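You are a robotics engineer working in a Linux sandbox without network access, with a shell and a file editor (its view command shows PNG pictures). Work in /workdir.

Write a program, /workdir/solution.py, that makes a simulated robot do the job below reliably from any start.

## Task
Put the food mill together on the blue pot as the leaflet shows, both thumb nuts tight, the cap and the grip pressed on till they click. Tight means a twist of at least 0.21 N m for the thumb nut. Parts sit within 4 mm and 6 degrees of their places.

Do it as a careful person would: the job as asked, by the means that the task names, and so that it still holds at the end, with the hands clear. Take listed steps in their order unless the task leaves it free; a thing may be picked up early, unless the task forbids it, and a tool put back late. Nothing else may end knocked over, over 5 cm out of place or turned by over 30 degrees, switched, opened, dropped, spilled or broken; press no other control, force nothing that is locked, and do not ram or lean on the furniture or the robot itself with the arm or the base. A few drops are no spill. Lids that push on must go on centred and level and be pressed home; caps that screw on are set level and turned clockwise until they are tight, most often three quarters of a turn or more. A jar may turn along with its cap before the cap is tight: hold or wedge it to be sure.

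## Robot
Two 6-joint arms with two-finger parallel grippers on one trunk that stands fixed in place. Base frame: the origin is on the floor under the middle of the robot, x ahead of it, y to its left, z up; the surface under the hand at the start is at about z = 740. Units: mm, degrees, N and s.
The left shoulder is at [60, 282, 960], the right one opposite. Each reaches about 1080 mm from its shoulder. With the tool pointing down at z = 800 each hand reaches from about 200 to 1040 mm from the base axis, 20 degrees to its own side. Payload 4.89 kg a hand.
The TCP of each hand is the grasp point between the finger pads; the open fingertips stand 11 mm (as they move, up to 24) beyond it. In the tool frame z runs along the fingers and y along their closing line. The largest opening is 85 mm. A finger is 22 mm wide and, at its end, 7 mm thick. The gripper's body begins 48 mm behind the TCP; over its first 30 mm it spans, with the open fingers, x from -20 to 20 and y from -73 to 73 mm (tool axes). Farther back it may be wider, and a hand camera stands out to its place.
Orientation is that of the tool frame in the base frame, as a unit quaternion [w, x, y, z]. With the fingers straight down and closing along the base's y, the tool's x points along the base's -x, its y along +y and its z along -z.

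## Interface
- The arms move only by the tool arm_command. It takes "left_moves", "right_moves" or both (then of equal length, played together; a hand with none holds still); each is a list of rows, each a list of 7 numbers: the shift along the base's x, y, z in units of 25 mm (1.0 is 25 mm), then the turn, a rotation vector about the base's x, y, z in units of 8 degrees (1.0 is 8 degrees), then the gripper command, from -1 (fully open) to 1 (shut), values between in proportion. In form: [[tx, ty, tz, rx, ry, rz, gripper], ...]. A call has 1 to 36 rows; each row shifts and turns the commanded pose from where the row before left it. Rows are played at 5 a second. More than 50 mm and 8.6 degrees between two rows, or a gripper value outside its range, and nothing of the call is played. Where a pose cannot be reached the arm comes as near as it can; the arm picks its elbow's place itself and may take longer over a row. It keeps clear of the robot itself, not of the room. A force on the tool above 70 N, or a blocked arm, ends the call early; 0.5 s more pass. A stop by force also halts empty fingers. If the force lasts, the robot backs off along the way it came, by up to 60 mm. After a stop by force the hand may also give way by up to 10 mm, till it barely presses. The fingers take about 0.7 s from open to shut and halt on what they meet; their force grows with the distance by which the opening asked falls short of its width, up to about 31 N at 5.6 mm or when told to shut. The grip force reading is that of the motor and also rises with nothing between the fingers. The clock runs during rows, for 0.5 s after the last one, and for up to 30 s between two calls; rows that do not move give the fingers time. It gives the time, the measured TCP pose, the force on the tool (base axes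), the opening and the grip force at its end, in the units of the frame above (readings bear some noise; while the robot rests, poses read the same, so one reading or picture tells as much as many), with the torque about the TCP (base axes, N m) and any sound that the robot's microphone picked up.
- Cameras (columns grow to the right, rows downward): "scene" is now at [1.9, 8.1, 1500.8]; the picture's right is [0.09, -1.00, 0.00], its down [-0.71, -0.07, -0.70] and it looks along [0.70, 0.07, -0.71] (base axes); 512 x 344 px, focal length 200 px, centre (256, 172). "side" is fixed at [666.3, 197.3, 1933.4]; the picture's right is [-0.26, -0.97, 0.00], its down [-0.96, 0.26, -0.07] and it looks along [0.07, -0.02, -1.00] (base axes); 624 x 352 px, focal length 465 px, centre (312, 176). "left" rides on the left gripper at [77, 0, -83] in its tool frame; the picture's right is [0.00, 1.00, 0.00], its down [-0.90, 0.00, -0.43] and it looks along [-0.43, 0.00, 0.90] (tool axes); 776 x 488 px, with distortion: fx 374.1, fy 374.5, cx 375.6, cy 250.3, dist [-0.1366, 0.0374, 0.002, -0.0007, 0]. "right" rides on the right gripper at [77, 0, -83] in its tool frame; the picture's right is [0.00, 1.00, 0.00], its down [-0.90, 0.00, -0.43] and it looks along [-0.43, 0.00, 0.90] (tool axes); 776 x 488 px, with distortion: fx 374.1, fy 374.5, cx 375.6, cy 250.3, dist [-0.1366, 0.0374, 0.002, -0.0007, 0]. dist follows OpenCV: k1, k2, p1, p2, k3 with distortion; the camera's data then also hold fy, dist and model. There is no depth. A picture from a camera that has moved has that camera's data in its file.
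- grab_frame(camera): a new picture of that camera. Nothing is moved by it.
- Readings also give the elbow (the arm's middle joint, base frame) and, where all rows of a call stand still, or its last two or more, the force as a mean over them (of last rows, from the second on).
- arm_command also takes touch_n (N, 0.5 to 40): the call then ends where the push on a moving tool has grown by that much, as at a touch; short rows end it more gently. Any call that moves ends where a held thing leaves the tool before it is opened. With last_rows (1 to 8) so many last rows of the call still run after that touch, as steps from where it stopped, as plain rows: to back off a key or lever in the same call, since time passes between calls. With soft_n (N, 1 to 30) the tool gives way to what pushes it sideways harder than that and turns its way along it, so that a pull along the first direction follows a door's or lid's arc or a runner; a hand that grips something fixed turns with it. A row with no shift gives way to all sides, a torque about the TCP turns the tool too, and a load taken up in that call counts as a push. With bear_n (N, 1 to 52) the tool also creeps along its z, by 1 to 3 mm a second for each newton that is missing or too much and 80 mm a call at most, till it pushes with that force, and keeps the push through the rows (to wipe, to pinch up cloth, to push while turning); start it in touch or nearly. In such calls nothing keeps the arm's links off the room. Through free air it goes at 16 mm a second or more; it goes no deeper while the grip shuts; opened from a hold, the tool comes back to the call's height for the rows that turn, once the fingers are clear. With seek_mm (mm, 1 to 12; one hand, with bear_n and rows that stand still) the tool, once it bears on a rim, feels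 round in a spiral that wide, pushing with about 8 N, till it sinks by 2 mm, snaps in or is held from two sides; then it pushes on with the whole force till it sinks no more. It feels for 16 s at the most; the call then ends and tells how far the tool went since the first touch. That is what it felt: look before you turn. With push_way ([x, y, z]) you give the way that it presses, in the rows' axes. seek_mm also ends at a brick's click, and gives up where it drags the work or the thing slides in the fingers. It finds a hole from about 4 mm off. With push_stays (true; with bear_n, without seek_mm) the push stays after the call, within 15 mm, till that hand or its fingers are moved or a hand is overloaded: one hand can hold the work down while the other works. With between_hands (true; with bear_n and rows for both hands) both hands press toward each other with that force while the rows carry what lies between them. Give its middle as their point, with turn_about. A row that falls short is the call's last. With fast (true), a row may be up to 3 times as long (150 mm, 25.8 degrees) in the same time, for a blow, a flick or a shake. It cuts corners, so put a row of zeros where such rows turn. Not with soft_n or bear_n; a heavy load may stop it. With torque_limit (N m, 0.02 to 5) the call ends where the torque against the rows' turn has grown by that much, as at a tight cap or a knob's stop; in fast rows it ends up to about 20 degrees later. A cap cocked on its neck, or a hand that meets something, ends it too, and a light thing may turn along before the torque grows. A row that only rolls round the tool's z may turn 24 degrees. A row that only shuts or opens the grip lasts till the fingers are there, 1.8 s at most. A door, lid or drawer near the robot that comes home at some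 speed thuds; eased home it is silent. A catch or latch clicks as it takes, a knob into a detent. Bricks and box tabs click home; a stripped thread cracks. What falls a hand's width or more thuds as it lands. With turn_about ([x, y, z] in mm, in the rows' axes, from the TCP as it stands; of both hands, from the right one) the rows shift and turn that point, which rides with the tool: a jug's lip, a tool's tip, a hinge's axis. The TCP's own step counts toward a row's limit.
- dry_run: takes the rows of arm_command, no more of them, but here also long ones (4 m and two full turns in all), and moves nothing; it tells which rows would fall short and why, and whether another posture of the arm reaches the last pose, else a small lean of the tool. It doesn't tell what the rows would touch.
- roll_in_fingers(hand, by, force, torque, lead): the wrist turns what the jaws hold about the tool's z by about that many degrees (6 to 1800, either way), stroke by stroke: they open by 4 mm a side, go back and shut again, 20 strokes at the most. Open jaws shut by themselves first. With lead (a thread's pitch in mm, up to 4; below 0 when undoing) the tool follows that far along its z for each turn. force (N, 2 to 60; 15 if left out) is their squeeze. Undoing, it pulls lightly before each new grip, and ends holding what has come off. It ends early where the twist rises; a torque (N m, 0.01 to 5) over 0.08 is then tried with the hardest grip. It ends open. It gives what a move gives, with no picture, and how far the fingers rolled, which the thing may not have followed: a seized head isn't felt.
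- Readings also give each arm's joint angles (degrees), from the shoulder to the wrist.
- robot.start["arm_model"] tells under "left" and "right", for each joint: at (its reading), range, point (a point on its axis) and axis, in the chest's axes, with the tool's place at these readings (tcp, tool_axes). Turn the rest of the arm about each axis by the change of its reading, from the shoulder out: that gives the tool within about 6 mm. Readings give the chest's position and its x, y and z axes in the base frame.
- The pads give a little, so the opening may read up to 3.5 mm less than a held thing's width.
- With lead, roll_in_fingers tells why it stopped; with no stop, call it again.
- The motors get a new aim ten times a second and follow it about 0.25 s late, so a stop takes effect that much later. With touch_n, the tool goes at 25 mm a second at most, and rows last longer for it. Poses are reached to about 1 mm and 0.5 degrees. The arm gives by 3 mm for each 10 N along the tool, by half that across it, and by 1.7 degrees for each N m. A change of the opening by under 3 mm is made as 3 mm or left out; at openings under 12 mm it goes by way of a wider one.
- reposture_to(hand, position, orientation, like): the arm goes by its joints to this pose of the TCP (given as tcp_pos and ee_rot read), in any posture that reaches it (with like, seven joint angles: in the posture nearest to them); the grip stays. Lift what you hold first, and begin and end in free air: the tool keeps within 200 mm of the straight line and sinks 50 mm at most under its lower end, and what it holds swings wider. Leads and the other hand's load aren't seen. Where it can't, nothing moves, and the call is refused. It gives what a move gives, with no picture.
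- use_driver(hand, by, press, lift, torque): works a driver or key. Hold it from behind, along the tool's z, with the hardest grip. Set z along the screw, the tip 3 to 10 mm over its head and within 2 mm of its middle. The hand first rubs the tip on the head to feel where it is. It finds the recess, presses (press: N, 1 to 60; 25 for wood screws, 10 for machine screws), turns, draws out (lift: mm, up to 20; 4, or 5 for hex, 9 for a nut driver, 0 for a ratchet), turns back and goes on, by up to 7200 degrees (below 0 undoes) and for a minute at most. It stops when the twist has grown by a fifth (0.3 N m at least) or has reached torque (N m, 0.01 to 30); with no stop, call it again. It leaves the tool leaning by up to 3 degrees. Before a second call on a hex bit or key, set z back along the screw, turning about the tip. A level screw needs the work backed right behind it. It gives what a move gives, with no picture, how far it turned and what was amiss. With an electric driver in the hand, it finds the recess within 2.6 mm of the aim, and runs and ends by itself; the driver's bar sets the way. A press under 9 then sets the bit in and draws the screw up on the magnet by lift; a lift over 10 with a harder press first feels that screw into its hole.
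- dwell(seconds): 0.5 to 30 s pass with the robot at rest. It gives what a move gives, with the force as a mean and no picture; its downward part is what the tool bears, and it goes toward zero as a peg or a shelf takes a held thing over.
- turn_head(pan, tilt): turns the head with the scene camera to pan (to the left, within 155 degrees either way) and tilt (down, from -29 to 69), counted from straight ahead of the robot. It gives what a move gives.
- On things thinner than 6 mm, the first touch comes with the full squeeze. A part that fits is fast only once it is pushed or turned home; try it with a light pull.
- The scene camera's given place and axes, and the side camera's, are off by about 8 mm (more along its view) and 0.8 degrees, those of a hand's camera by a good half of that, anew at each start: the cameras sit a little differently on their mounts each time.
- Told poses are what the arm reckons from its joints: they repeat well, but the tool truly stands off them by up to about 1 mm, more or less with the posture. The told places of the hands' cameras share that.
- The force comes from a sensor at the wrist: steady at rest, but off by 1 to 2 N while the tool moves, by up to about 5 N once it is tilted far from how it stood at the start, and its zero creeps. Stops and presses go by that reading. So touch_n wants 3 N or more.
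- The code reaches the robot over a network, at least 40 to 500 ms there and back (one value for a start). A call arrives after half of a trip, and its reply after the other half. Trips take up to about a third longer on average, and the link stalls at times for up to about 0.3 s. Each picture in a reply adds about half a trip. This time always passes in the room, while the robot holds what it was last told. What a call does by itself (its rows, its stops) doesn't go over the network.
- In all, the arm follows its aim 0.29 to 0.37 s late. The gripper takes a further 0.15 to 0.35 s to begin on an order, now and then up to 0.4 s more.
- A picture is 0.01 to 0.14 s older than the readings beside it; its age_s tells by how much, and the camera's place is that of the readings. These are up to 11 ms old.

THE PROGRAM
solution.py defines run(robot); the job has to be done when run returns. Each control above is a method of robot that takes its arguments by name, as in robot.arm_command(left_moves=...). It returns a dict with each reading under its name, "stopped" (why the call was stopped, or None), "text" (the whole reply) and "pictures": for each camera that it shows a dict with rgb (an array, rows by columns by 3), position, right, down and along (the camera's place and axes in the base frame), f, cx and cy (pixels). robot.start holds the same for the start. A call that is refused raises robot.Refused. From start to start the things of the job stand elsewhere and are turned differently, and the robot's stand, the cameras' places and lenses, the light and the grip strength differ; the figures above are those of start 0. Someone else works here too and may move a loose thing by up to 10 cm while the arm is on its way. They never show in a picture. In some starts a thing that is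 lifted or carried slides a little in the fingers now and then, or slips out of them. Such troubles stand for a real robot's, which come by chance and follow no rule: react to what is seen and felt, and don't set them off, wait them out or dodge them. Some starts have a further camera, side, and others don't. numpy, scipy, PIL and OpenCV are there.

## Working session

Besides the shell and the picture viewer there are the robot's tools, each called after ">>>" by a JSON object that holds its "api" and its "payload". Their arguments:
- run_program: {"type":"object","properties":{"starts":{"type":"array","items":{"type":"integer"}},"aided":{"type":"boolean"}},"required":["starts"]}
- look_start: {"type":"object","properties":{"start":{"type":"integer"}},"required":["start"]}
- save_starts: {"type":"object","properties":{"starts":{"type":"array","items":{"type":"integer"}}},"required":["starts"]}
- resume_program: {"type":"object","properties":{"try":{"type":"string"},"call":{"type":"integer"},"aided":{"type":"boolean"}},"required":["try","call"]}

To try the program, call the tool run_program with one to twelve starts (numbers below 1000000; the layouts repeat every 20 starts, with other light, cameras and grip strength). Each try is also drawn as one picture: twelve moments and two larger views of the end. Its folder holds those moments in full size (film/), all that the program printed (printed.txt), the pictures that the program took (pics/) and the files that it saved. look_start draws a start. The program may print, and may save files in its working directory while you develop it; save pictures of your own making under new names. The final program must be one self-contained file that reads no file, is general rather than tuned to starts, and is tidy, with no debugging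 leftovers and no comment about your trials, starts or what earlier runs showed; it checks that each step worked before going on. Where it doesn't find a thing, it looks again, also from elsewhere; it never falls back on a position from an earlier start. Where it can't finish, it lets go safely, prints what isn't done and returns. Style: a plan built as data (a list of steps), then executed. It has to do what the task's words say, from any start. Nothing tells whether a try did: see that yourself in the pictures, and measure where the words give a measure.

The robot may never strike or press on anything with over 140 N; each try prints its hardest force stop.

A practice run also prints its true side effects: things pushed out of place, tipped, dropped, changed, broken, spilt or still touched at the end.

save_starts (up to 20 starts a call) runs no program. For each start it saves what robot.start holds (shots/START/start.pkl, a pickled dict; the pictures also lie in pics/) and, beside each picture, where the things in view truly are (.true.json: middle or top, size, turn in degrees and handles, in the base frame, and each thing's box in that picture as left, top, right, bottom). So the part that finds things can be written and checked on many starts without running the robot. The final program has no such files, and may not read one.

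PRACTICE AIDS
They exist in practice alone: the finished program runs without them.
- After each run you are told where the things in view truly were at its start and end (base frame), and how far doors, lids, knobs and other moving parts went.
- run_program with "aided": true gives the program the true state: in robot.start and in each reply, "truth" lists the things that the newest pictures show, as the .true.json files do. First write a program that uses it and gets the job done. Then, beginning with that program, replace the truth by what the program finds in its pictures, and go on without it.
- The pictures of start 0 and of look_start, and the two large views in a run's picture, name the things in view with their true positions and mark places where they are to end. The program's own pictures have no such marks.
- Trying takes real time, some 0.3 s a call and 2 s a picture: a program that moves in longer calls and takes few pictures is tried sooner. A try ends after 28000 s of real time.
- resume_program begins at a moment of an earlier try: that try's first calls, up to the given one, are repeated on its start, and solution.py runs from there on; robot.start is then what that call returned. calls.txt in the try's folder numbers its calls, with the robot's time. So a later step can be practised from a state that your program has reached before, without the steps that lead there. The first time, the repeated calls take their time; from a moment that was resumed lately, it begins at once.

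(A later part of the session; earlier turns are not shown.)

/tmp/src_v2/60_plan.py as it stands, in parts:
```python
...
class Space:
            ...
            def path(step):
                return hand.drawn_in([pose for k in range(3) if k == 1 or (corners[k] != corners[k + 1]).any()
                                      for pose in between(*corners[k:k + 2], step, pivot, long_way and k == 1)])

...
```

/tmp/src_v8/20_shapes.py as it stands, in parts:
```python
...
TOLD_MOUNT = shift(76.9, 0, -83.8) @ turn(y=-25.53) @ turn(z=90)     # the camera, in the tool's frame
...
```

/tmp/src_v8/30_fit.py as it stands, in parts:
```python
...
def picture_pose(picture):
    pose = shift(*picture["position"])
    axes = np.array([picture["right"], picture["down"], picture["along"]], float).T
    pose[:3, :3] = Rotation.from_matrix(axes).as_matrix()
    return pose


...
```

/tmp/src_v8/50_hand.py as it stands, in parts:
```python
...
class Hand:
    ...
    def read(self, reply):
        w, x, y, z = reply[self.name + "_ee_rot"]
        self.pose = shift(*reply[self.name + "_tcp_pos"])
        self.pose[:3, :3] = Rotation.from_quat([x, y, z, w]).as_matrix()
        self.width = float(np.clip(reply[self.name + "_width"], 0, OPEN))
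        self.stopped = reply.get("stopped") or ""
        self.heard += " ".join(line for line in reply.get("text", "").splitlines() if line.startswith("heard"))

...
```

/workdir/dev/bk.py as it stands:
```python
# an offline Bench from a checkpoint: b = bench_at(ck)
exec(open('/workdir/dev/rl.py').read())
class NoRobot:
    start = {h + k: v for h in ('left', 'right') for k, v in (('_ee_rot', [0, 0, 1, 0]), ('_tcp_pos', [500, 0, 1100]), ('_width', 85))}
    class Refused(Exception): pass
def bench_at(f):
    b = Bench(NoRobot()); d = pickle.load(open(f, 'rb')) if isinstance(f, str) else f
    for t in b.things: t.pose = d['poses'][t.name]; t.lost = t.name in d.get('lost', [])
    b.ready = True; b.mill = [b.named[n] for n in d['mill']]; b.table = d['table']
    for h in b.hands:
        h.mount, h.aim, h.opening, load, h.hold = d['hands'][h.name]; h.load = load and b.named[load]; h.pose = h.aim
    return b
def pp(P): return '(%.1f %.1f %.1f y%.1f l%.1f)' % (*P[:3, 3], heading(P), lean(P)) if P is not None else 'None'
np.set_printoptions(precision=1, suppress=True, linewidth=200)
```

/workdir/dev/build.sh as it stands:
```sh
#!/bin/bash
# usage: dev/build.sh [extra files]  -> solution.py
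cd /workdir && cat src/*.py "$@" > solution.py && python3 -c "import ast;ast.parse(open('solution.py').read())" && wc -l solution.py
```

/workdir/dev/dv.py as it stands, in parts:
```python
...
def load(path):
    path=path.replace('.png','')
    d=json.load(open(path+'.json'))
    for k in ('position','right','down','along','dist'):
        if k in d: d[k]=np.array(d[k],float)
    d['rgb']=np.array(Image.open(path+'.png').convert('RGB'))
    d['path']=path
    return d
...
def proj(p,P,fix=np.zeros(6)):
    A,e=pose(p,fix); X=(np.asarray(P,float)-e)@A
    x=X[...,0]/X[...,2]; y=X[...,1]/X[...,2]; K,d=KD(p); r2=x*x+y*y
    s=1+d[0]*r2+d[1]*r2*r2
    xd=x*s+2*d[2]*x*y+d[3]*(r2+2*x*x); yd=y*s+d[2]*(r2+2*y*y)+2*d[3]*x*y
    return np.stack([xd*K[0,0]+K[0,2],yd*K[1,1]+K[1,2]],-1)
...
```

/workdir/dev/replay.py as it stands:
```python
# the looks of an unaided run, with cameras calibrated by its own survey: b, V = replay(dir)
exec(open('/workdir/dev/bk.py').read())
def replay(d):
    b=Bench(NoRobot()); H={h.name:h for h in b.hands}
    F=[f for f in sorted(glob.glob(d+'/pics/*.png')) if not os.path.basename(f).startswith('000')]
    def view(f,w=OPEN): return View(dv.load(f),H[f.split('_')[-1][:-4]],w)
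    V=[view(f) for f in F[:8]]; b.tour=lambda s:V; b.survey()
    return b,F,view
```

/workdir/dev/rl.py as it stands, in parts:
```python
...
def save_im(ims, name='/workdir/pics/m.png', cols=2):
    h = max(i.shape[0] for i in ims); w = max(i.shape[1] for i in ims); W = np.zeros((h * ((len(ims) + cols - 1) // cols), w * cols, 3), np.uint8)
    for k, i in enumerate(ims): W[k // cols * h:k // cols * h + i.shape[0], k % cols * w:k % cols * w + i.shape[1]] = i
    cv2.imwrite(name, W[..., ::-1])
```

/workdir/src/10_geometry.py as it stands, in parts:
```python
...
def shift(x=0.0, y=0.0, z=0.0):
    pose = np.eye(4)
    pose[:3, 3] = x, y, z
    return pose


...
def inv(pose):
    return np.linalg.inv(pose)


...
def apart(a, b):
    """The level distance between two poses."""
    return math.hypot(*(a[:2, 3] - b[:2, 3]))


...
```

```bash
cd /workdir; export OMP_NUM_THREADS=1 OPENBLAS_NUM_THREADS=1; python3 dev/ends.py 026; grep -h "INJECTED\|pop" runs/026_*/log.txt | cut -c1-140; sed -n '/INJECTED swing/,/== place cap/p' runs/026_start10004/log.txt | cut -c1-170 | head -30;  sed -n '/INJECTED swing/,/== place cap/p' runs/026_start10018/log.txt | grep -v "fit \|tint" | cut -c1-170 | head -70
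```

```text
0003 1 est [ 0.2 -0.6  0.2] true [ 1. -1.  1.] | end true [ 1.  -0.3  1. ] est [ 0.  -0.4  0.2] crank 0.0 sw 0.0
0004 2 est [-1.2  0.4 -0.6] true [-1.  1. -1.] | end true [-0.7  0.3 -1. ] est [-1.3 -0.4 -0.2] crank 0.0 sw -1.0
0008 1 est [-1.   0.6 -0.1] true [-1.   0.7  0. ] | end true [-1.   0.3  0. ] est [-0.7  0.  -0. ] crank 0.0 sw 0.0
0015 1 est [ 0.7 -0.  -0.6] true [0.7 0.3 0. ] | end true [0.7 0.3 0. ] est [ 0.7 -0.3 -0.6] crank 0.0 sw 0.0
0017 1 est [-0.3 -0.1 -0.5] true [0. 1. 1.] | end true [0. 1. 1.] est [-0.1  0.4 -0.5] crank -1.0 sw -1.0
0018 1 est [ 0.4  0.7 -0. ] true [0. 0. 0.] | end true [0.3 0.  0. ] est [ 0.6  0.7 -0.1] crank 1.0 sw 1.0
mean [-0.22  0.15 -0.27 -0.06  0.33  0.17  0.06  0.28  0.17 -0.13  0.02 -0.2   0.   -0.17]
sd   [0.7  0.44 0.29 0.76 0.69 0.69 0.7  0.4  0.69 0.71 0.43 0.25 0.58 0.69]
err [0.16 0.18 0.44] [0.38 0.61 0.61]
== INJECTED swing 14.768526386514301
== INJECTED drop of cap table (721.6 76.6 822.0 y10.7 l0.1)
== INJECTED drop of second nut table (748.4 24.2 762.0 y12.6 l0.0)
== INJECTED swing 15.236259456977596
== INJECTED drop of second nut table (755.1 -16.6 762.0 y6.8 l0.0)
== INJECTED swing -15.809773201058915
== INJECTED drop of disc table (785.7 -138.3 814.3 y111.3 l25.1)
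== INJECTED swing 7.624425881889165
== INJECTED drop of second nut table (705.5 132.7 799.5 y-3.7 l27.8)
== INJECTED swing -13.013464326313327
== INJECTED drop of disc table (912.7 -27.0 879.3 y0.4 l10.4)
== INJECTED swing 5.253924862059162
== INJECTED swing 15.236259456977596
== drag grip 
== SETBACK in drag : no hold on the grip
== recover  
== turn_straight crank 
335 t1233  l 15 [ -1 115  0]  -> [ 842.7  246.6 1000.1] F [-0.1  0.5  1.3] T -0.06 0.00 0.00 w 85.1 
336 look left crank[874.0, 156.0, 901.0] y-101.0 t5
337 t1238  l 15 [ -1 -115  0]  -> [ 842.4  131.1 1000.4] F [0.1 0.4 0.9] T -0.07 0.06 0.00 w 85.1 
338 look left crank[874.0, 156.0, 901.0] y-101.0 t5
    fit bowl (880.3 189.9 788.1 y-101.0 l0.0) moved [-0.2 -0.1 -0.1  0.   0.  -0. ] sup 0.87
    fit crank (880.7 191.5 885.2 y-129.7 l4.3) moved [ 0.1 -0.1 -0.   0.   0.   1.4] sup 0.33
    fit crank (881.0 192.1 885.2 y-118.6 l4.3) moved [ 0.4  0.5  0.  -0.  -0.   6.5] sup 0.40
    fit crank (881.0 192.1 885.2 y-118.7 l4.3) moved [ 0.4  0.5  0.  -0.  -0.   0.4] sup 0.40
    fit crank (880.7 191.6 885.2 y-101.1 l4.3) moved [ 0.1  0.  -0.  -0.1 -0.  11.9] sup 0.90
    fit crank (880.6 191.6 885.2 y-101.1 l4.3) moved [ 0.   0.   0.  -0.1 -0.   6. ] sup 0.90
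    fit crank (880.6 191.6 885.2 y-101.0 l4.3) moved [ 0.  0.  0. -0. -0.  0.] sup 0.90
    fit crank (880.6 191.7 885.2 y-101.0 l4.3) moved [ 0.   0.1  0.  -0.   0.  -5.9] sup 0.89
    fit crank (880.6 191.7 885.2 y-100.9 l4.3) moved [ -0.    0.1   0.    0.    0.  -11.9] sup 0.90
    fit crank (880.6 191.7 885.2 y-100.9 l4.4) moved [ -0.    0.1   0.    0.    0.  -17.8] sup 0.90
    fit crank (881.3 191.7 885.2 y-79.9 l4.4) moved [ 0.7  0.1 -0.   0.   0.  -2.9] sup 0.25
    fit crank (881.1 192.1 885.2 y-76.5 l4.4) moved [ 0.5  0.5  0.   0.   0.  -5.4] sup 0.25
== place cap 
== INJECTED swing 5.253924862059162
== drag grip 
== reach_for grip tilt 0
373 t1337  l 10 [ 21 -17  8]  -> [ 844.6   74.2 1008.7] F [-0.2 -0.2 -0.4] T 0.00 -0.04 -0.01 w 50.9 
374 look left grip[846.0, 81.0, 913.0] y-155.0 t5
375 t1338  l 1 [ 0  0 -15]  -> [844.3  75.3 993.2] F [-0.2 -0.4  0.1] T 0.04 -0.03 0.01 w 50.9 
376 t1342  l 12 [ 1  4 -55] touch_n=6 -> [845.7  78.5 938.8] F [-0.1 -0.1  0.2] T 0.00 -0.02 0.01 w 50.9 
377 t1344  l 3 [0 0 0]  -> [845.7  78.5 938.7] F [0.  0.1 1.2] T -0.04 -0.01 0.01 w 31.6 
378 t1346  l 6 [ 7 -1 -1]  -> [852.   77.6 938.6] F [-0.8 -0.1  2.4] T -0.07 -0.01 -0.03 w 31.6 
379 t1346  l 1 [0 0 0]  -> [852.5  77.5 938.6] F [-1.5 -0.4  2.8] T -0.03 0.01 0.00 w 31.6 
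380 t1348  l 3 [0 0 0]  -> [852.7  77.6 937.6] F [-0.3  0.2 -0.1] T -0.04 -0.08 -0.01 w 49.9 
381 t1350  l 5 [-10 -3 70]  -> [ 842.8   74.3 1007.1] F [-0.2 -0.1 -0.5] T 0.01 -0.04 -0.01 w 49.9 
== turn_straight crank 
382 t1352  l 7 [-20 133 -7]  -> [ 823.1  208.3 1000.2] F [-0.2 -0.2  0.5] T 0.00 -0.07 0.04 w 84.8 
383 look left crank[857.0, 116.0, 901.0] y-98.0 t5
384 t1356  l 15 [  0 -116  1]  -> [ 823.2   91.5 1000.6] F [-0.3  0.3  0.2] T -0.07 -0.04 0.01 w 84.8 
385 look left crank[857.0, 116.0, 901.0] y-98.0 t5
== drag grip 
== reach_for grip tilt 0
386 t1361  l 11 [ 20 -16  7]  -> [ 843.4   75.5 1007.7] F [-0.1  0.6 -0.1] T -0.13 -0.02 0.00 w 50.9 
387 look left grip[852.0, 80.0, 913.0] y-149.0 t5
388 t1363  l 1 [ 5 -1 -14]  -> [848.4  74.2 993.4] F [-0.1  0.1  0.3] T -0.04 -0.03 -0.01 w 50.9 
389 t1366  l 12 [ 4  4 -56] touch_n=6 -> [852.3  78.3 938.2] F [ 0.   0.1 -0.2] T -0.02 -0.03 0.01 w 50.9 
390 t1368  l 3 [0 0 0]  -> [852.2  78.  938.5] F [-0.1 -0.6  0.5] T 0.00 -0.05 0.01 w 31.6 
391 t1370  l 6 [-7 1 -1]  -> [845.3  78.8 938.4] F [0.7 0.1 2.4] T 0.06 -0.06 0.01 w 31.6 
392 t1372  l 3 [0 0 0]  -> [845.3  78.8 937.4] F [ 0.2 -0.3  0.2] T 0.02 -0.01 0.00 w 49.9 
393 t1374  l 5 [-1 -6 70]  -> [ 844.5   73.9 1006.8] F [-0.3  0.1 -0.3] T -0.03 -0.05 -0.03 w 49.9 
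394 t1376  l 5 [-22 133 -7]  -> [ 822.4  206.9 1000.4] F [-0.3 -0.2  0.4] T 0.00 -0.05 0.00 w 84.8 
395 look left grip[846.0, 81.0, 913.0] y-155.0 t5
396 t1380  l 15 [  0 -115  0]  -> [ 822.9   91.8 1001. ] F [ 0.   0.2 -0.1] T -0.07 0.01 0.01 w 84.8 
397 look left grip[846.0, 81.0, 913.0] y-155.0 t5
== place cap 
```

```bash
cd /workdir; ls runs/002_start0/pics | grep png; ls pics | head -40
```

```text
000_left.png
000_right.png
000_scene.png
000_side.png
003_right.png
006_right.png
008_right.png
010_right.png
013_right.png
015_right.png
017_right.png
lf.png
m.png
```

View /workdir/pics/lf.png

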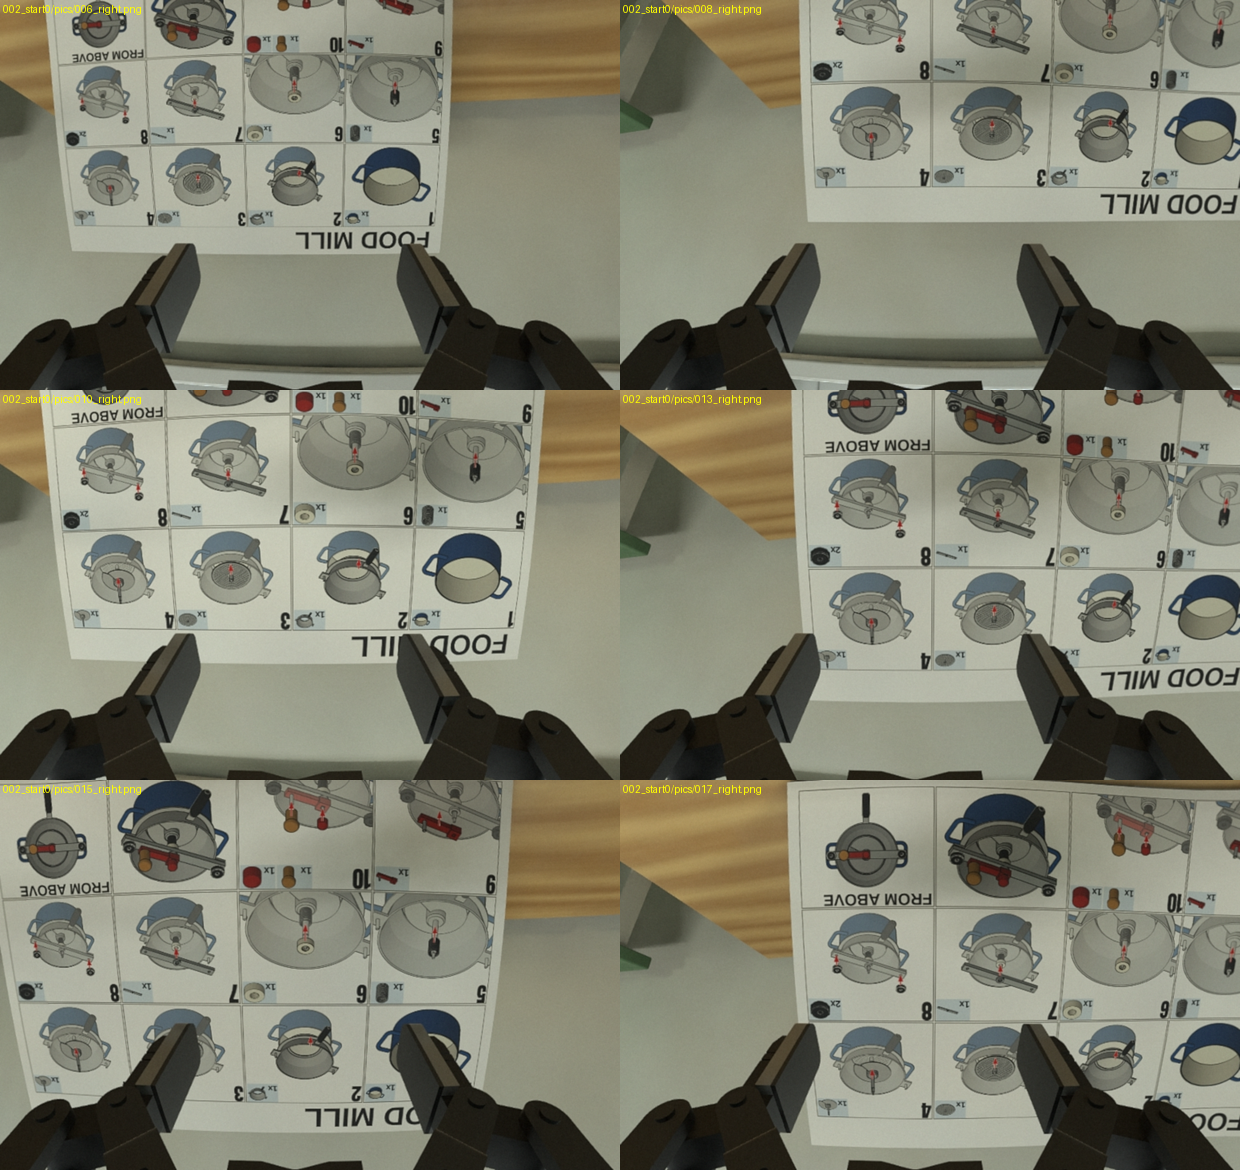

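```bash
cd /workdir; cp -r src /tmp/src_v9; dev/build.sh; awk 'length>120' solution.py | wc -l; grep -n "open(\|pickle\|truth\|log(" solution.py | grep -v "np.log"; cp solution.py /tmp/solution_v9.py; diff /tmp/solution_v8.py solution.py
```

```text
2078 solution.py
0
81a82,86
> def swung(pose, yaw):
>     """The pose after a turn about the vertical through its origin."""
>     return nudged(pose, np.array([0, 0, 0, 0, 0, yaw]))
> 
> 
1628c1633
<         fits = [fit(part.solids, part.pose @ turn(z=yaw), views, slack, screens) for yaw in yaws]
---
>         fits = [fit(part.solids, swung(part.pose, yaw), views, slack, screens) for yaw in yaws]
1634a1640,1643
>     def follow_turn(self, part, views):
>         """Refits the sweeper or the crank, which turn freely."""
>         self.follow(part, views, (0.7, 0.7, 0, 0.3, 0.3, 3), yaws=range(-30, 31, 6))
> 
1933c1942,1945
<             self.admit(part, self.inspect())
---
>             views = self.inspect()
>             if name == "grip":
>                 self.follow_turn(self.named["crank"], views)
>             self.admit(part, views)
1969a1982
>         part.pose = self.seat(part)
1987,1991c2000,2004
<         """Turns the sweeper by its square, so that the crank will lie along the bar."""
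<         part = self.named[name]
<         for limit in (1.3, 1.6, 2.0, 2.5, 4.0):
<             self.follow(part, self.inspect(), (0.7, 0.7, 0, 0.3, 0.3, 3), yaws=range(-30, 31, 6))
<             yaw = offset(part.pose, self.seat(part))[5]
---
>         """Turns the sweeper by its square, or the crank by its grip, into line with the bar."""
>         part, handle = self.named[name], self.named["grip" if name == "crank" else name]
>         for limit in (1.2, 1.5, 2.0, 2.5, 4.0):
>             self.follow_turn(part, self.inspect())
>             yaw = offset(part.pose, self.bowl.pose)[5]
1994,1995c2007,2008
<             goal = part.pose @ turn(z=yaw)
<             self.drag(part, goal @ inv(part.pose))
---
>             goal = swung(part.pose, yaw)
>             self.drag(handle, goal @ inv(part.pose))
2032a2046
>     ("turn_straight", "crank"),
```

>>> {"api": "run_program", "payload": {"starts": [11001,11002,11003,11004,11005,11006,11007,11008,11010,11011,11016,11018], "aided": false}}

```text
start 11001: the program ran to its end; ended at 1226 s after 348 calls; force stops 0; side effects: none; picture: runs/027_start11001/film.png
truly, at the start (base frame, mm): blue enamel pot middle [808.0, 198.0, 783.0], turned -88.0 degrees; food mill bowl middle [856.0, 571.0, 790.0], turned -172.0 degrees; sieve disc middle [882.0, -73.0, 751.0], turned -142.0 degrees; spiral sweeper middle [865.0, -239.0, 798.0], turned -102.0 degrees; coil spring middle [650.0, 100.0, 754.0], turned -107.0 degrees; white collar middle [596.0, 252.0, 746.0], turned 76.0 degrees; cross bar middle [646.0, -203.0, 748.0], turned -177.0 degrees; red crank middle [602.0, 13.0, 758.0], turned -123.0 degrees; thumb nut middle [690.0, 370.0, 748.0], turned -89.0 degrees; thumb nut middle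 [664.0, 305.0, 748.0], turned -157.0 degrees; wooden grip middle [547.0, -80.0, 755.0], turned -154.0 degrees; red cap middle [678.0, -4.0, 749.0], turned -143.0 degrees
truly, at the end (base frame, mm): blue enamel pot middle [808.0, 197.0, 783.0], turned -88.0 degrees; food mill bowl middle [762.0, 195.0, 840.0], turned -88.0 degrees; sieve disc middle [807.0, 197.0, 804.0], turned -111.0 degrees; spiral sweeper middle [808.0, 197.0, 854.0], turned -86.0 degrees; coil spring middle [809.0, 197.0, 843.0], turned -72.0 degrees; white collar middle [808.0, 197.0, 863.0], turned 76.0 degrees; cross bar middle [808.0, 196.0, 877.0], turned 92.0 degrees; red crank middle [810.0, 161.0, 902.0], turned -86.0 degrees; thumb nut middle [804.0, 306.0, 888.0], turned -109.0 degrees; thumb nut middle [811.0, 86.0, 888.0], turned 158.0 degrees; wooden grip middle [813.0, 126.0, 917.0], turned -123.0 degrees; red cap middle [808.0, 197.0, 911.0], turned -108.0 degrees
At place crank: the crank is not where it was.
The food mill is put together.

start 11002: the program ran to its end; ended at 1225 s after 362 calls; force stops 0; side effects: none; picture: runs/027_start11002/film.png
truly, at the start (base frame, mm): blue enamel pot middle [796.0, 226.0, 783.0], turned -93.0 degrees; food mill bowl middle [849.0, 577.0, 790.0], turned -172.0 degrees; sieve disc middle [901.0, 3.0, 752.0], turned -77.0 degrees; spiral sweeper middle [845.0, -186.0, 798.0], turned 152.0 degrees; coil spring middle [594.0, 436.0, 754.0], turned 138.0 degrees; white collar middle [624.0, 236.0, 746.0], turned -173.0 degrees; cross bar middle [704.0, -50.0, 748.0], turned 83.0 degrees; red crank middle [582.0, -23.0, 758.0], turned -98.0 degrees; thumb nut middle [649.0, 362.0, 748.0], turned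 88.0 degrees; thumb nut middle [629.0, 76.0, 748.0], turned -18.0 degrees; wooden grip middle [664.0, -244.0, 754.0], turned -50.0 degrees; red cap middle [636.0, -36.0, 749.0], turned -39.0 degrees
truly, at the end (base frame, mm): blue enamel pot middle [795.0, 227.0, 783.0], turned -92.0 degrees; food mill bowl middle [750.0, 228.0, 840.0], turned -92.0 degrees; sieve disc middle [796.0, 227.0, 804.0], turned -112.0 degrees; spiral sweeper middle [796.0, 227.0, 854.0], turned -90.0 degrees; coil spring middle [795.0, 227.0, 843.0], turned 113.0 degrees; white collar middle [796.0, 227.0, 863.0], turned -140.0 degrees; cross bar middle [795.0, 226.0, 877.0], turned 88.0 degrees; red crank middle [796.0, 191.0, 902.0], turned -90.0 degrees; thumb nut middle [792.0, 117.0, 888.0], turned 15.0 degrees; thumb nut middle [799.0, 336.0, 888.0], turned -10.0 degrees; wooden grip middle [796.0, 156.0, 917.0], turned -161.0 degrees; red cap middle [796.0, 227.0, 911.0], turned -15.0 degrees
At place collar: the fingers missed the collar.
The food mill is put together.

start 11003: the program ran to its end; ended at 1126 s after 327 calls; force stops 0; side effects: none; picture: runs/027_start11003/film.png
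truly, at the start (base frame, mm): blue enamel pot middle [822.0, 210.0, 783.0], turned -93.0 degrees; food mill bowl middle [758.0, 574.0, 790.0], turned 178.0 degrees; sieve disc middle [861.0, -57.0, 752.0], turned -94.0 degrees; spiral sweeper middle [835.0, -268.0, 798.0], turned -139.0 degrees; coil spring middle [609.0, 338.0, 754.0], turned 91.0 degrees; white collar middle [578.0, 147.0, 746.0], turned 108.0 degrees; cross bar middle [705.0, -100.0, 748.0], turned -90.0 degrees; red crank middle [644.0, 165.0, 758.0], turned 109.0 degrees; thumb nut middle [687.0, 320.0, 748.0], turned 27.0 degrees; thumb nut middle [629.0, 267.0, 748.0], turned -38.0 degrees; wooden grip middle [614.0, -132.0, 754.0], turned 164.0 degrees; red cap middle [654.0, -13.0, 749.0], turned 131.0 degrees
truly, at the end (base frame, mm): blue enamel pot middle [822.0, 211.0, 783.0], turned -92.0 degrees; food mill bowl middle [777.0, 212.0, 840.0], turned -91.0 degrees; sieve disc middle [823.0, 211.0, 804.0], turned -65.0 degrees; spiral sweeper middle [824.0, 210.0, 854.0], turned -91.0 degrees; coil spring middle [824.0, 210.0, 843.0], turned 91.0 degrees; white collar middle [824.0, 211.0, 863.0], turned 114.0 degrees; cross bar middle [824.0, 210.0, 877.0], turned -91.0 degrees; red crank middle [823.0, 175.0, 902.0], turned -91.0 degrees; thumb nut middle [825.0, 321.0, 888.0], turned -1.0 degrees; thumb nut middle [820.0, 101.0, 888.0], turned -59.0 degrees; wooden grip middle [822.0, 139.0, 916.0], turned -179.0 degrees; red cap middle [824.0, 210.0, 911.0], turned 162.0 degrees
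The food mill is put together.

start 11004: the program ran to its end; ended at 1244 s after 361 calls; force stops 0; side effects: none; picture: runs/027_start11004/film.png
truly, at the start (base frame, mm): blue enamel pot middle [888.0, 184.0, 783.0], turned 86.0 degrees; food mill bowl middle [777.0, 557.0, 790.0], turned 129.0 degrees; sieve disc middle [908.0, -54.0, 751.0], turned -2.0 degrees; spiral sweeper middle [893.0, -196.0, 798.0], turned -97.0 degrees; coil spring middle [735.0, 175.0, 754.0], turned 170.0 degrees; white collar middle [635.0, 158.0, 746.0], turned 180.0 degrees; cross bar middle [694.0, -180.0, 748.0], turned -63.0 degrees; red crank middle [691.0, 55.0, 758.0], turned 88.0 degrees; thumb nut middle [741.0, 260.0, 748.0], turned 81.0 degrees; thumb nut middle [580.0, -64.0, 748.0], turned -8.0 degrees; wooden grip middle [891.0, -370.0, 755.0], turned -66.0 degrees; red cap middle [623.0, 18.0, 749.0], turned 85.0 degrees
truly, at the end (base frame, mm): blue enamel pot middle [883.0, 191.0, 783.0], turned 81.0 degrees; food mill bowl middle [838.0, 198.0, 840.0], turned -99.0 degrees; sieve disc middle [883.0, 192.0, 804.0], turned 171.0 degrees; spiral sweeper middle [882.0, 192.0, 854.0], turned -98.0 degrees; coil spring middle [882.0, 192.0, 843.0], turned 142.0 degrees; white collar middle [882.0, 193.0, 863.0], turned 157.0 degrees; cross bar middle [883.0, 192.0, 877.0], turned 81.0 degrees; red crank middle [877.0, 157.0, 902.0], turned -99.0 degrees; thumb nut middle [900.0, 300.0, 888.0], turned 55.0 degrees; thumb nut middle [866.0, 83.0, 888.0], turned -5.0 degrees; wooden grip middle [871.0, 123.0, 917.0], turned -159.0 degrees; red cap middle [882.0, 193.0, 911.0], turned 106.0 degrees
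At make_room: the fingers missed the disc.
The food mill is put together.

start 11005: the program ran to its end; ended at 977 s after 281 calls; force stops 0; side effects: none; picture: runs/027_start11005/film.png
truly, at the start (base frame, mm): blue enamel pot middle [850.0, 256.0, 783.0], turned -95.0 degrees; food mill bowl middle [942.0, 645.0, 790.0], turned -126.0 degrees; sieve disc middle [872.0, 11.0, 751.0], turned 18.0 degrees; spiral sweeper middle [889.0, -250.0, 798.0], turned 99.0 degrees; coil spring middle [639.0, 215.0, 754.0], turned -175.0 degrees; white collar middle [709.0, 349.0, 746.0], turned 10.0 degrees; cross bar middle [750.0, -37.0, 748.0], turned -88.0 degrees; red crank middle [657.0, -32.0, 758.0], turned 169.0 degrees; thumb nut middle [653.0, 478.0, 748.0], turned 150.0 degrees; thumb nut middle [658.0, 146.0, 748.0], turned 42.0 degrees; wooden grip middle [606.0, 87.0, 754.0], turned 171.0 degrees; red cap middle [707.0, -214.0, 749.0], turned -108.0 degrees
truly, at the end (base frame, mm): blue enamel pot middle [851.0, 256.0, 783.0], turned -94.0 degrees; food mill bowl middle [805.0, 260.0, 840.0], turned -94.0 degrees; sieve disc middle [850.0, 256.0, 804.0], turned 43.0 degrees; spiral sweeper middle [849.0, 256.0, 854.0], turned -94.0 degrees; coil spring middle [851.0, 255.0, 843.0], turned -177.0 degrees; white collar middle [850.0, 256.0, 863.0], turned -26.0 degrees; cross bar middle [850.0, 255.0, 877.0], turned 85.0 degrees; red crank middle [847.0, 220.0, 902.0], turned -94.0 degrees; thumb nut middle [842.0, 146.0, 888.0], turned 96.0 degrees; thumb nut middle [859.0, 366.0, 888.0], turned 43.0 degrees; wooden grip middle [845.0, 185.0, 917.0], turned -128.0 degrees; red cap middle [850.0, 256.0, 911.0],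 turned -83.0 degrees
The food mill is put together.

start 11006: the program ran to its end; ended at 1273 s after 349 calls; force stops 0; side effects: none; picture: runs/027_start11006/film.png
truly, at the start (base frame, mm): blue enamel pot middle [867.0, 147.0, 783.0], turned -78.0 degrees; food mill bowl middle [940.0, 512.0, 790.0], turned -174.0 degrees; sieve disc middle [904.0, -154.0, 751.0], turned 61.0 degrees; spiral sweeper middle [923.0, -344.0, 798.0], turned 35.0 degrees; coil spring middle [718.0, 100.0, 754.0], turned -50.0 degrees; white collar middle [704.0, -3.0, 746.0], turned -94.0 degrees; cross bar middle [774.0, -157.0, 748.0], turned -88.0 degrees; red crank middle [682.0, -114.0, 758.0], turned -9.0 degrees; thumb nut middle [648.0, 134.0, 748.0], turned -83.0 degrees; thumb nut middle [630.0, 68.0, 748.0], turned 98.0 degrees; wooden grip middle [737.0, -324.0, 754.0], turned -118.0 degrees; red cap middle [622.0, 348.0, 749.0], turned -47.0 degrees
truly, at the end (base frame, mm): blue enamel pot middle [845.0, 155.0, 783.0], turned -87.0 degrees; food mill bowl middle [800.0, 154.0, 840.0], turned -88.0 degrees; sieve disc middle [845.0, 156.0, 804.0], turned -58.0 degrees; spiral sweeper middle [845.0, 156.0, 854.0], turned -89.0 degrees; coil spring middle [845.0, 155.0, 843.0], turned -108.0 degrees; white collar middle [844.0, 156.0, 863.0], turned -93.0 degrees; cross bar middle [845.0, 155.0, 877.0], turned -88.0 degrees; red crank middle [846.0, 120.0, 902.0], turned -89.0 degrees; thumb nut middle [848.0, 45.0, 888.0], turned -102.0 degrees; thumb nut middle [842.0, 265.0, 888.0], turned 143.0 degrees; wooden grip middle [846.0, 85.0, 917.0], turned -79.0 degrees; red cap middle [845.0, 156.0, 911.0], turned -75.0 degrees
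The food mill is put together.

start 11007: the program ran to its end; ended at 1175 s after 361 calls; force stops 0; side effects: none; picture: runs/027_start11007/film.png
truly, at the start (base frame, mm): blue enamel pot middle [791.0, 257.0, 783.0], turned -90.0 degrees; food mill bowl middle [893.0, 602.0, 790.0], turned -41.0 degrees; sieve disc middle [807.0, 39.0, 752.0], turned -93.0 degrees; spiral sweeper middle [814.0, -201.0, 798.0], turned 11.0 degrees; coil spring middle [666.0, 290.0, 754.0], turned 180.0 degrees; white collar middle [641.0, 346.0, 746.0], turned 15.0 degrees; cross bar middle [686.0, -48.0, 748.0], turned -101.0 degrees; red crank middle [593.0, -136.0, 758.0], turned 90.0 degrees; thumb nut middle [604.0, 257.0, 748.0], turned 101.0 degrees; thumb nut middle [588.0, -33.0, 748.0], turned 157.0 degrees; wooden grip middle [645.0, 143.0, 754.0], turned -166.0 degrees; red cap middle [781.0, -100.0, 749.0], turned 16.0 degrees
truly, at the end (base frame, mm): blue enamel pot middle [791.0, 258.0, 783.0], turned -89.0 degrees; food mill bowl middle [745.0, 257.0, 840.0], turned -89.0 degrees; sieve disc middle [791.0, 258.0, 804.0], turned -64.0 degrees; spiral sweeper middle [791.0, 258.0, 854.0], turned -90.0 degrees; coil spring middle [790.0, 257.0, 843.0], turned 158.0 degrees; white collar middle [791.0, 258.0, 863.0], turned -23.0 degrees; cross bar middle [791.0, 258.0, 877.0], turned -89.0 degrees; red crank middle [791.0, 222.0, 902.0], turned -91.0 degrees; thumb nut middle [789.0, 367.0, 888.0], turned 79.0 degrees; thumb nut middle [792.0, 147.0, 888.0], turned 165.0 degrees; wooden grip middle [790.0, 187.0, 917.0], turned -128.0 degrees; red cap middle [791.0, 258.0, 911.0], turned 46.0 degrees
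At place disc: the disc slipped out of the fingers.
At place spring: the fingers missed the spring.
The food mill is put together.

start 11008: the program ran to its end; ended at 1367 s after 415 calls; force stops 0; side effects: none; picture: runs/027_start11008/film.png
truly, at the start (base frame, mm): blue enamel pot middle [908.0, 145.0, 783.0], turned -91.0 degrees; food mill bowl middle [913.0, 504.0, 790.0], turned 55.0 degrees; sieve disc middle [1003.0, -78.0, 752.0], turned -90.0 degrees; spiral sweeper middle [976.0, -235.0, 798.0], turned 65.0 degrees; coil spring middle [700.0, 159.0, 754.0], turned -97.0 degrees; white collar middle [778.0, 184.0, 746.0], turned 125.0 degrees; cross bar middle [737.0, -95.0, 748.0], turned -80.0 degrees; red crank middle [660.0, 86.0, 758.0], turned 92.0 degrees; thumb nut middle [736.0, 251.0, 748.0], turned -117.0 degrees; thumb nut middle [655.0, -109.0, 748.0], turned -2.0 degrees; wooden grip middle [758.0, 63.0, 754.0], turned -109.0 degrees; red cap middle [832.0, -147.0, 749.0], turned 51.0 degrees
truly, at the end (base frame, mm): blue enamel pot middle [876.0, 166.0, 783.0], turned -112.0 degrees; food mill bowl middle [834.0, 182.0, 840.0], turned -111.0 degrees; sieve disc middle [877.0, 166.0, 804.0], turned -108.0 degrees; spiral sweeper middle [877.0, 166.0, 854.0], turned -110.0 degrees; white collar middle [877.0, 166.0, 863.0], turned 135.0 degrees; cross bar middle [877.0, 165.0, 877.0], turned 68.0 degrees; red crank middle [865.0, 133.0, 902.0], turned -111.0 degrees; thumb nut middle [917.0, 268.0, 888.0], turned -153.0 degrees; thumb nut middle [837.0, 63.0, 888.0], turned -14.0 degrees; wooden grip middle [852.0, 100.0, 917.0], turned 133.0 degrees; red cap middle [877.0, 166.0, 911.0],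 turned 56.0 degrees
At place cap: the fingers missed the cap.
The food mill is put together.

start 11010: the program ran to its end; ended at 1173 s after 325 calls; force stops 0; side effects: none; picture: runs/027_start11010/film.png
truly, at the start (base frame, mm): blue enamel pot middle [833.0, 249.0, 783.0], turned -88.0 degrees; food mill bowl middle [747.0, 614.0, 790.0], turned 115.0 degrees; sieve disc middle [768.0, 19.0, 751.0], turned -94.0 degrees; spiral sweeper middle [857.0, -229.0, 798.0], turned -114.0 degrees; coil spring middle [675.0, 269.0, 754.0], turned 149.0 degrees; white collar middle [582.0, 298.0, 746.0], turned -141.0 degrees; cross bar middle [664.0, -12.0, 748.0], turned -88.0 degrees; red crank middle [617.0, 9.0, 758.0], turned -94.0 degrees; thumb nut middle [588.0, 376.0, 748.0], turned 162.0 degrees; thumb nut middle [526.0, -42.0, 748.0], turned 83.0 degrees; wooden grip middle [601.0, -184.0, 754.0], turned -176.0 degrees; red cap middle [579.0, 177.0, 749.0], turned 3.0 degrees
truly, at the end (base frame, mm): blue enamel pot middle [839.0, 245.0, 783.0], turned -92.0 degrees; food mill bowl middle [795.0, 246.0, 840.0], turned -92.0 degrees; sieve disc middle [840.0, 245.0, 804.0], turned -71.0 degrees; spiral sweeper middle [840.0, 244.0, 854.0], turned -92.0 degrees; coil spring middle [839.0, 244.0, 843.0], turned 157.0 degrees; white collar middle [840.0, 244.0, 863.0], turned -149.0 degrees; cross bar middle [840.0, 244.0, 877.0], turned -92.0 degrees; red crank middle [839.0, 209.0, 902.0], turned -91.0 degrees; thumb nut middle [844.0, 355.0, 888.0], turned 133.0 degrees; thumb nut middle [836.0, 135.0, 888.0], turned 86.0 degrees; wooden grip middle [838.0, 173.0, 917.0], turned -179.0 degrees; red cap middle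 [840.0, 244.0, 911.0], turned 5.0 degrees
The food mill is put together.

start 11011: the program ran to its end; ended at 1262 s after 333 calls; force stops 0; side effects: none; picture: runs/027_start11011/film.png
truly, at the start (base frame, mm): blue enamel pot middle [853.0, 322.0, 783.0], turned -89.0 degrees; food mill bowl middle [858.0, 696.0, 790.0], turned -164.0 degrees; sieve disc middle [911.0, 63.0, 752.0], turned -102.0 degrees; spiral sweeper middle [900.0, -140.0, 798.0], turned 59.0 degrees; coil spring middle [710.0, 294.0, 754.0], turned -145.0 degrees; white collar middle [682.0, 363.0, 746.0], turned 119.0 degrees; cross bar middle [759.0, 36.0, 748.0], turned -79.0 degrees; red crank middle [734.0, -182.0, 758.0], turned -103.0 degrees; thumb nut middle [677.0, 69.0, 748.0], turned 124.0 degrees; thumb nut middle [609.0, 233.0, 748.0], turned -180.0 degrees; wooden grip middle [666.0, 158.0, 755.0], turned -168.0 degrees; red cap middle [612.0, 419.0, 749.0], turned -104.0 degrees
truly, at the end (base frame, mm): blue enamel pot middle [854.0, 322.0, 783.0], turned -89.0 degrees; food mill bowl middle [809.0, 321.0, 840.0], turned -89.0 degrees; sieve disc middle [855.0, 323.0, 804.0], turned -6.0 degrees; spiral sweeper middle [855.0, 323.0, 854.0], turned -88.0 degrees; coil spring middle [855.0, 323.0, 843.0], turned 159.0 degrees; white collar middle [855.0, 323.0, 863.0], turned 145.0 degrees; cross bar middle [855.0, 322.0, 877.0], turned 92.0 degrees; red crank middle [857.0, 288.0, 902.0], turned -88.0 degrees; thumb nut middle [852.0, 432.0, 888.0], turned 143.0 degrees; thumb nut middle [857.0, 212.0, 888.0], turned 162.0 degrees; wooden grip middle [858.0, 252.0, 917.0], turned -66.0 degrees; red cap middle [856.0, 323.0, 911.0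], turned -102.0 degrees
At place sweeper: the sweeper slipped out of the fingers.
The food mill is put together.

start 11016: the program ran to its end; ended at 1174 s after 328 calls; force stops 0; side effects: none; picture: runs/027_start11016/film.png
truly, at the start (base frame, mm): blue enamel pot middle [807.0, 175.0, 783.0], turned -83.0 degrees; food mill bowl middle [752.0, 552.0, 790.0], turned 160.0 degrees; sieve disc middle [870.0, -89.0, 752.0], turned -120.0 degrees; spiral sweeper middle [886.0, -263.0, 798.0], turned -88.0 degrees; coil spring middle [640.0, 215.0, 754.0], turned -60.0 degrees; white collar middle [561.0, 241.0, 746.0], turned -125.0 degrees; cross bar middle [715.0, -140.0, 748.0], turned -99.0 degrees; red crank middle [605.0, -266.0, 758.0], turned 115.0 degrees; thumb nut middle [618.0, 287.0, 748.0], turned 146.0 degrees; thumb nut middle [588.0, -22.0, 748.0], turned -179.0 degrees; wooden grip middle [686.0, -338.0, 754.0], turned -114.0 degrees; red cap middle [640.0, -34.0, 749.0], turned 123.0 degrees
truly, at the end (base frame, mm): blue enamel pot middle [807.0, 173.0, 783.0], turned -82.0 degrees; food mill bowl middle [761.0, 167.0, 840.0], turned -83.0 degrees; sieve disc middle [806.0, 172.0, 804.0], turned -172.0 degrees; spiral sweeper middle [807.0, 171.0, 854.0], turned -82.0 degrees; coil spring middle [806.0, 171.0, 843.0], turned -1.0 degrees; white collar middle [807.0, 171.0, 863.0], turned -118.0 degrees; cross bar middle [806.0, 171.0, 877.0], turned -83.0 degrees; red crank middle [811.0, 136.0, 902.0], turned -82.0 degrees; thumb nut middle [792.0, 281.0, 888.0], turned 130.0 degrees; thumb nut middle [820.0, 63.0, 888.0], turned 138.0 degrees; wooden grip middle [816.0, 101.0, 916.0], turned -55.0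 degrees; red cap middle [807.0, 171.0, 911.0], turned 130.0 degrees
At place first nut: the fingers missed the first nut.
The food mill is put together.

start 11018: the program ran to its end; ended at 1242 s after 358 calls; force stops 0; side effects: none; picture: runs/027_start11018/film.png
truly, at the start (base frame, mm): blue enamel pot middle [904.0, 142.0, 783.0], turned -84.0 degrees; food mill bowl middle [1015.0, 456.0, 790.0], turned 0.0 degrees; sieve disc middle [936.0, -100.0, 752.0], turned -111.0 degrees; spiral sweeper middle [934.0, -309.0, 798.0], turned 110.0 degrees; coil spring middle [735.0, 163.0, 754.0], turned 145.0 degrees; white collar middle [688.0, -107.0, 746.0], turned 166.0 degrees; cross bar middle [807.0, -206.0, 748.0], turned -89.0 degrees; red crank middle [728.0, -184.0, 758.0], turned 145.0 degrees; thumb nut middle [693.0, -13.0, 748.0], turned -157.0 degrees; thumb nut middle [775.0, 325.0, 748.0], turned 15.0 degrees; wooden grip middle [675.0, -282.0, 754.0], turned 148.0 degrees; red cap middle [758.0, -66.0, 749.0], turned 6.0 degrees
truly, at the end (base frame, mm): blue enamel pot middle [864.0, 150.0, 783.0], turned -105.0 degrees; food mill bowl middle [820.0, 162.0, 840.0], turned -105.0 degrees; sieve disc middle [864.0, 151.0, 804.0], turned -126.0 degrees; spiral sweeper middle [865.0, 150.0, 854.0], turned -105.0 degrees; coil spring middle [864.0, 150.0, 843.0], turned 158.0 degrees; white collar middle [864.0, 150.0, 863.0], turned -149.0 degrees; cross bar middle [864.0, 150.0, 877.0], turned 74.0 degrees; red crank middle [856.0, 116.0, 902.0], turned -105.0 degrees; thumb nut middle [893.0, 256.0, 888.0], turned -157.0 degrees; thumb nut middle [834.0, 44.0, 888.0], turned -8.0 degrees; wooden grip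 middle [847.0, 82.0, 917.0], turned -162.0 degrees; red cap middle [865.0, 150.0, 911.0], turned 20.0 degrees
The food mill is put together.
```

```bash
cd /workdir; export OMP_NUM_THREADS=1 OPENBLAS_NUM_THREADS=1; cat > /tmp/e27.txt <<'E'
11001 808 197 -88  762 195 840 -88  807 197 804 0  808 197 854 -86  809 197 843 0  808 197 863 0  808 196 877 92  810 161 902 -86  804 306 888 0  811 86 888 0  813 126 917 0  808 197 911 0
11002 795 227 -92  750 228 840 -92  796 227 804 0  796 227 854 -90  795 227 843 0  796 227 863 0  795 226 877 88  796 191 902 -90  792 117 888 0  799 336 888 0  796 156 917 0  796 227 911 0
11003 822 211 -92  777 212 840 -91  823 211 804 0  824 210 854 -91  824 210 843 0  824 211 863 0  824 210 877 -91  823 175 902 -91  825 321 888 0  820 101 888 0  822 139 916 0  824 210 911 0
11004 883 191 81  838 198 840 -99  883 192 804 0  882 192 854 -98  882 192 843 0  882 193 863 0  883 192 877 81  877 157 902 -99  900 300 888 0  866 83 888 0  871 123 917 0  882 193 911 0
11005 851 256 -94  805 260 840 -94  850 256 804 0  849 256 854 -94  851 255 843 0  850 256 863 0  850 255 877 85  847 220 902 -94  842 146 888 0  859 366 888 0  845 185 917 0  850 256 911 0
11006 845 155 -87  800 154 840 -88  845 156 804 0  845 156 854 -89  845 155 843 0  844 156 863 0  845 155 877 -88  846 120 902 -89  848 45 888 0  842 265 888 0  846 85 917 0  845 156 911 0
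11007 791 258 -89  745 257 840 -89  791 258 804 0  791 258 854 -90  790 257 843 0  791 258 863 0  791 258 877 -89  791 222 902 -91  789 367 888 0  792 147 888 0  790 187 917 0  791 258 911 0
11008 876 166 -112  834 182 840 -111  877 166 804 0  877 166 854 -110  877 166 843 0  877 166 863 0  877 165 877 68  865 133 902 -111  917 268 888 0  837 63 888 0  852 100 917 0  877 166 911 0
11010 839 245 -92  795 246 840 -92  840 245 804 0  840 244 854 -92  839 244 843 0  840 244 863 0  840 244 877 -92  839 209 902 -91  844 355 888 0  836 135 888 0  838 173 917 0  840 244 911 0
11011 854 322 -89  809 321 840 -89  855 323 804 0  855 323 854 -88  855 323 843 0  855 323 863 0  855 322 877 92  857 288 902 -88  852 432 888 0  857 212 888 0  858 252 917 0  856 323 911 0
11016 807 173 -82  761 167 840 -83  806 172 804 0  807 171 854 -82  806 171 843 0  807 171 863 0  806 171 877 -83  811 136 902 -82  792 281 888 0  820 63 888 0  816 101 916 0  807 171 911 0
11018 864 150 -105  820 162 840 -105  864 151 804 0  865 150 854 -105  864 150 843 0  864 150 863 0  864 150 877 74  856 116 902 -105  893 256 888 0  834 44 888 0  847 82 917 0  865 150 911 0
E
echo "(11008's spring is not in the truth listing: its row above holds a placeholder)"; python3 dev/endchk.py /tmp/e27.txt
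cat > /tmp/t9.py <<'E'
exec(open('/workdir/dev/bk.py').read())
d='/workdir/runs/027_start11008'; F=[f for f in sorted(glob.glob(d+'/pics/*.png')) if not os.path.basename(f).startswith('000')]
ims=[]
def crop(f,c,r=70):
    p=dv.load(f); uv=dv.proj(p,np.array([c],float))[0].astype(int)
    im=cv2.getRectSubPix(p['rgb'],(2*r,2*r),tuple(map(float,uv))); im=cv2.resize(im,(400,400),interpolation=cv2.INTER_CUBIC)
    cv2.putText(im,f[-12:-4],(5,15),0,.5,(255,255,0)); return im
for f in F[-4:]: ims.append(crop(f,(877,166,865),90))
near=[f for f in F if (lambda T: apart(T,shift(877,166))<130 and T[2,3]>995 and T[2,3]<1005)(picture_pose(json.load(open(f[:-4]+'.json')))@inv(TOLD_MOUNT))]
print([f[-12:-9] for f in near])
for f in near[6:14]: ims.append(crop(f,(877,166,850),70))
save_im(ims,cols=4)
E
python3 /tmp/t9.py
```

```text
(11008's spring is not in the truth listing: its row above holds a placeholder)
11001 worst vs pot frame: grip 2.8 mm; sweeper 2 deg bowl 1.1 disc 1.0 swee 0.0 spri 1.0 coll 0.0 bar 1.0 cran 1.3 grip 2.8 cap 0.0 nut0 0.9 nut1 1.4
11002 worst vs pot frame: grip 3.6 mm; sweeper 2 deg bowl 0.6 disc 1.0 swee 1.0 spri 0.0 coll 1.0 bar 1.0 cran 2.4 grip 3.6 cap 1.0 nut0 0.8 nut1 0.9
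11003 worst vs pot frame: grip 3.2 mm; bowl 1 deg bowl 0.6 disc 1.0 swee 2.2 spri 2.2 coll 2.0 bar 2.2 cran 2.4 grip 3.2 cap 2.2 nut0 0.8 nut1 1.8
11004 worst vs pot frame: collar 2.2 mm; sweeper 1 deg bowl 0.6 disc 1.0 swee 1.4 spri 1.4 coll 2.2 bar 1.0 cran 0.8 grip 1.6 cap 2.2 nut0 0.4 nut1 0.7
11005 worst vs pot frame: sweeper 2.0 mm; bar -1 deg bowl 1.4 disc 1.0 swee 2.0 spri 1.0 coll 1.0 bar 1.4 cran 1.9 grip 1.7 cap 1.0 nut0 1.4 nut1 0.4
11006 worst vs pot frame: nut1 2.8 mm; sweeper -2 deg bowl 1.4 disc 1.0 swee 1.0 spri 0.0 coll 1.4 bar 0.0 cran 0.8 grip 2.7 cap 1.0 nut0 2.8 nut1 2.8
11007 worst vs pot frame: grip 2.5 mm; crank -2 deg bowl 1.0 disc 0.0 swee 0.0 spri 1.4 coll 0.0 bar 0.0 cran 1.2 grip 2.5 cap 0.0 nut0 1.0 nut1 1.4
11008 worst vs pot frame: grip 2.5 mm; sweeper 2 deg bowl 0.9 disc 1.0 swee 1.0 spri 1.0 coll 1.0 bar 1.4 cran 2.2 grip 2.5 cap 1.0 nut0 0.2 nut1 2.4
11010 worst vs pot frame: grip 2.6 mm; crank 1 deg bowl 1.1 disc 1.0 swee 1.4 spri 1.0 coll 1.4 bar 1.4 cran 1.6 grip 2.6 cap 1.4 nut0 1.2 nut1 0.8
11011 worst vs pot frame: grip 2.8 mm; bar 1 deg bowl 0.2 disc 1.4 swee 1.4 spri 1.4 coll 1.4 bar 1.0 cran 2.6 grip 2.8 cap 2.2 nut0 0.1 nut1 1.1
11016 worst vs pot frame: grip 2.8 mm; bowl -1 deg bowl 1.5 disc 1.4 swee 2.0 spri 2.2 coll 2.0 bar 2.2 cran 2.5 grip 2.8 cap 2.0 nut0 1.0 nut1 2.5
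11018 worst vs pot frame: nut1 1.6 mm; bar -1 deg bowl 0.6 disc 1.0 swee 1.0 spri 0.0 coll 0.0 bar 0.0 cran 1.1 grip 1.3 cap 1.0 nut0 0.6 nut1 1.6
['118', '120', '123', '137', '140', '154', '156', '187', '189', '204', '206', '221', '223', '238', '240', '256', '258', '272', '274', '287', '289', '302', '304', '307', '309', '319', '321', '323', '325', '336', '338', '351', '353', '367', '369', '377', '379', '428', '431', '441', '443', '455', '457', '459', '461']
```

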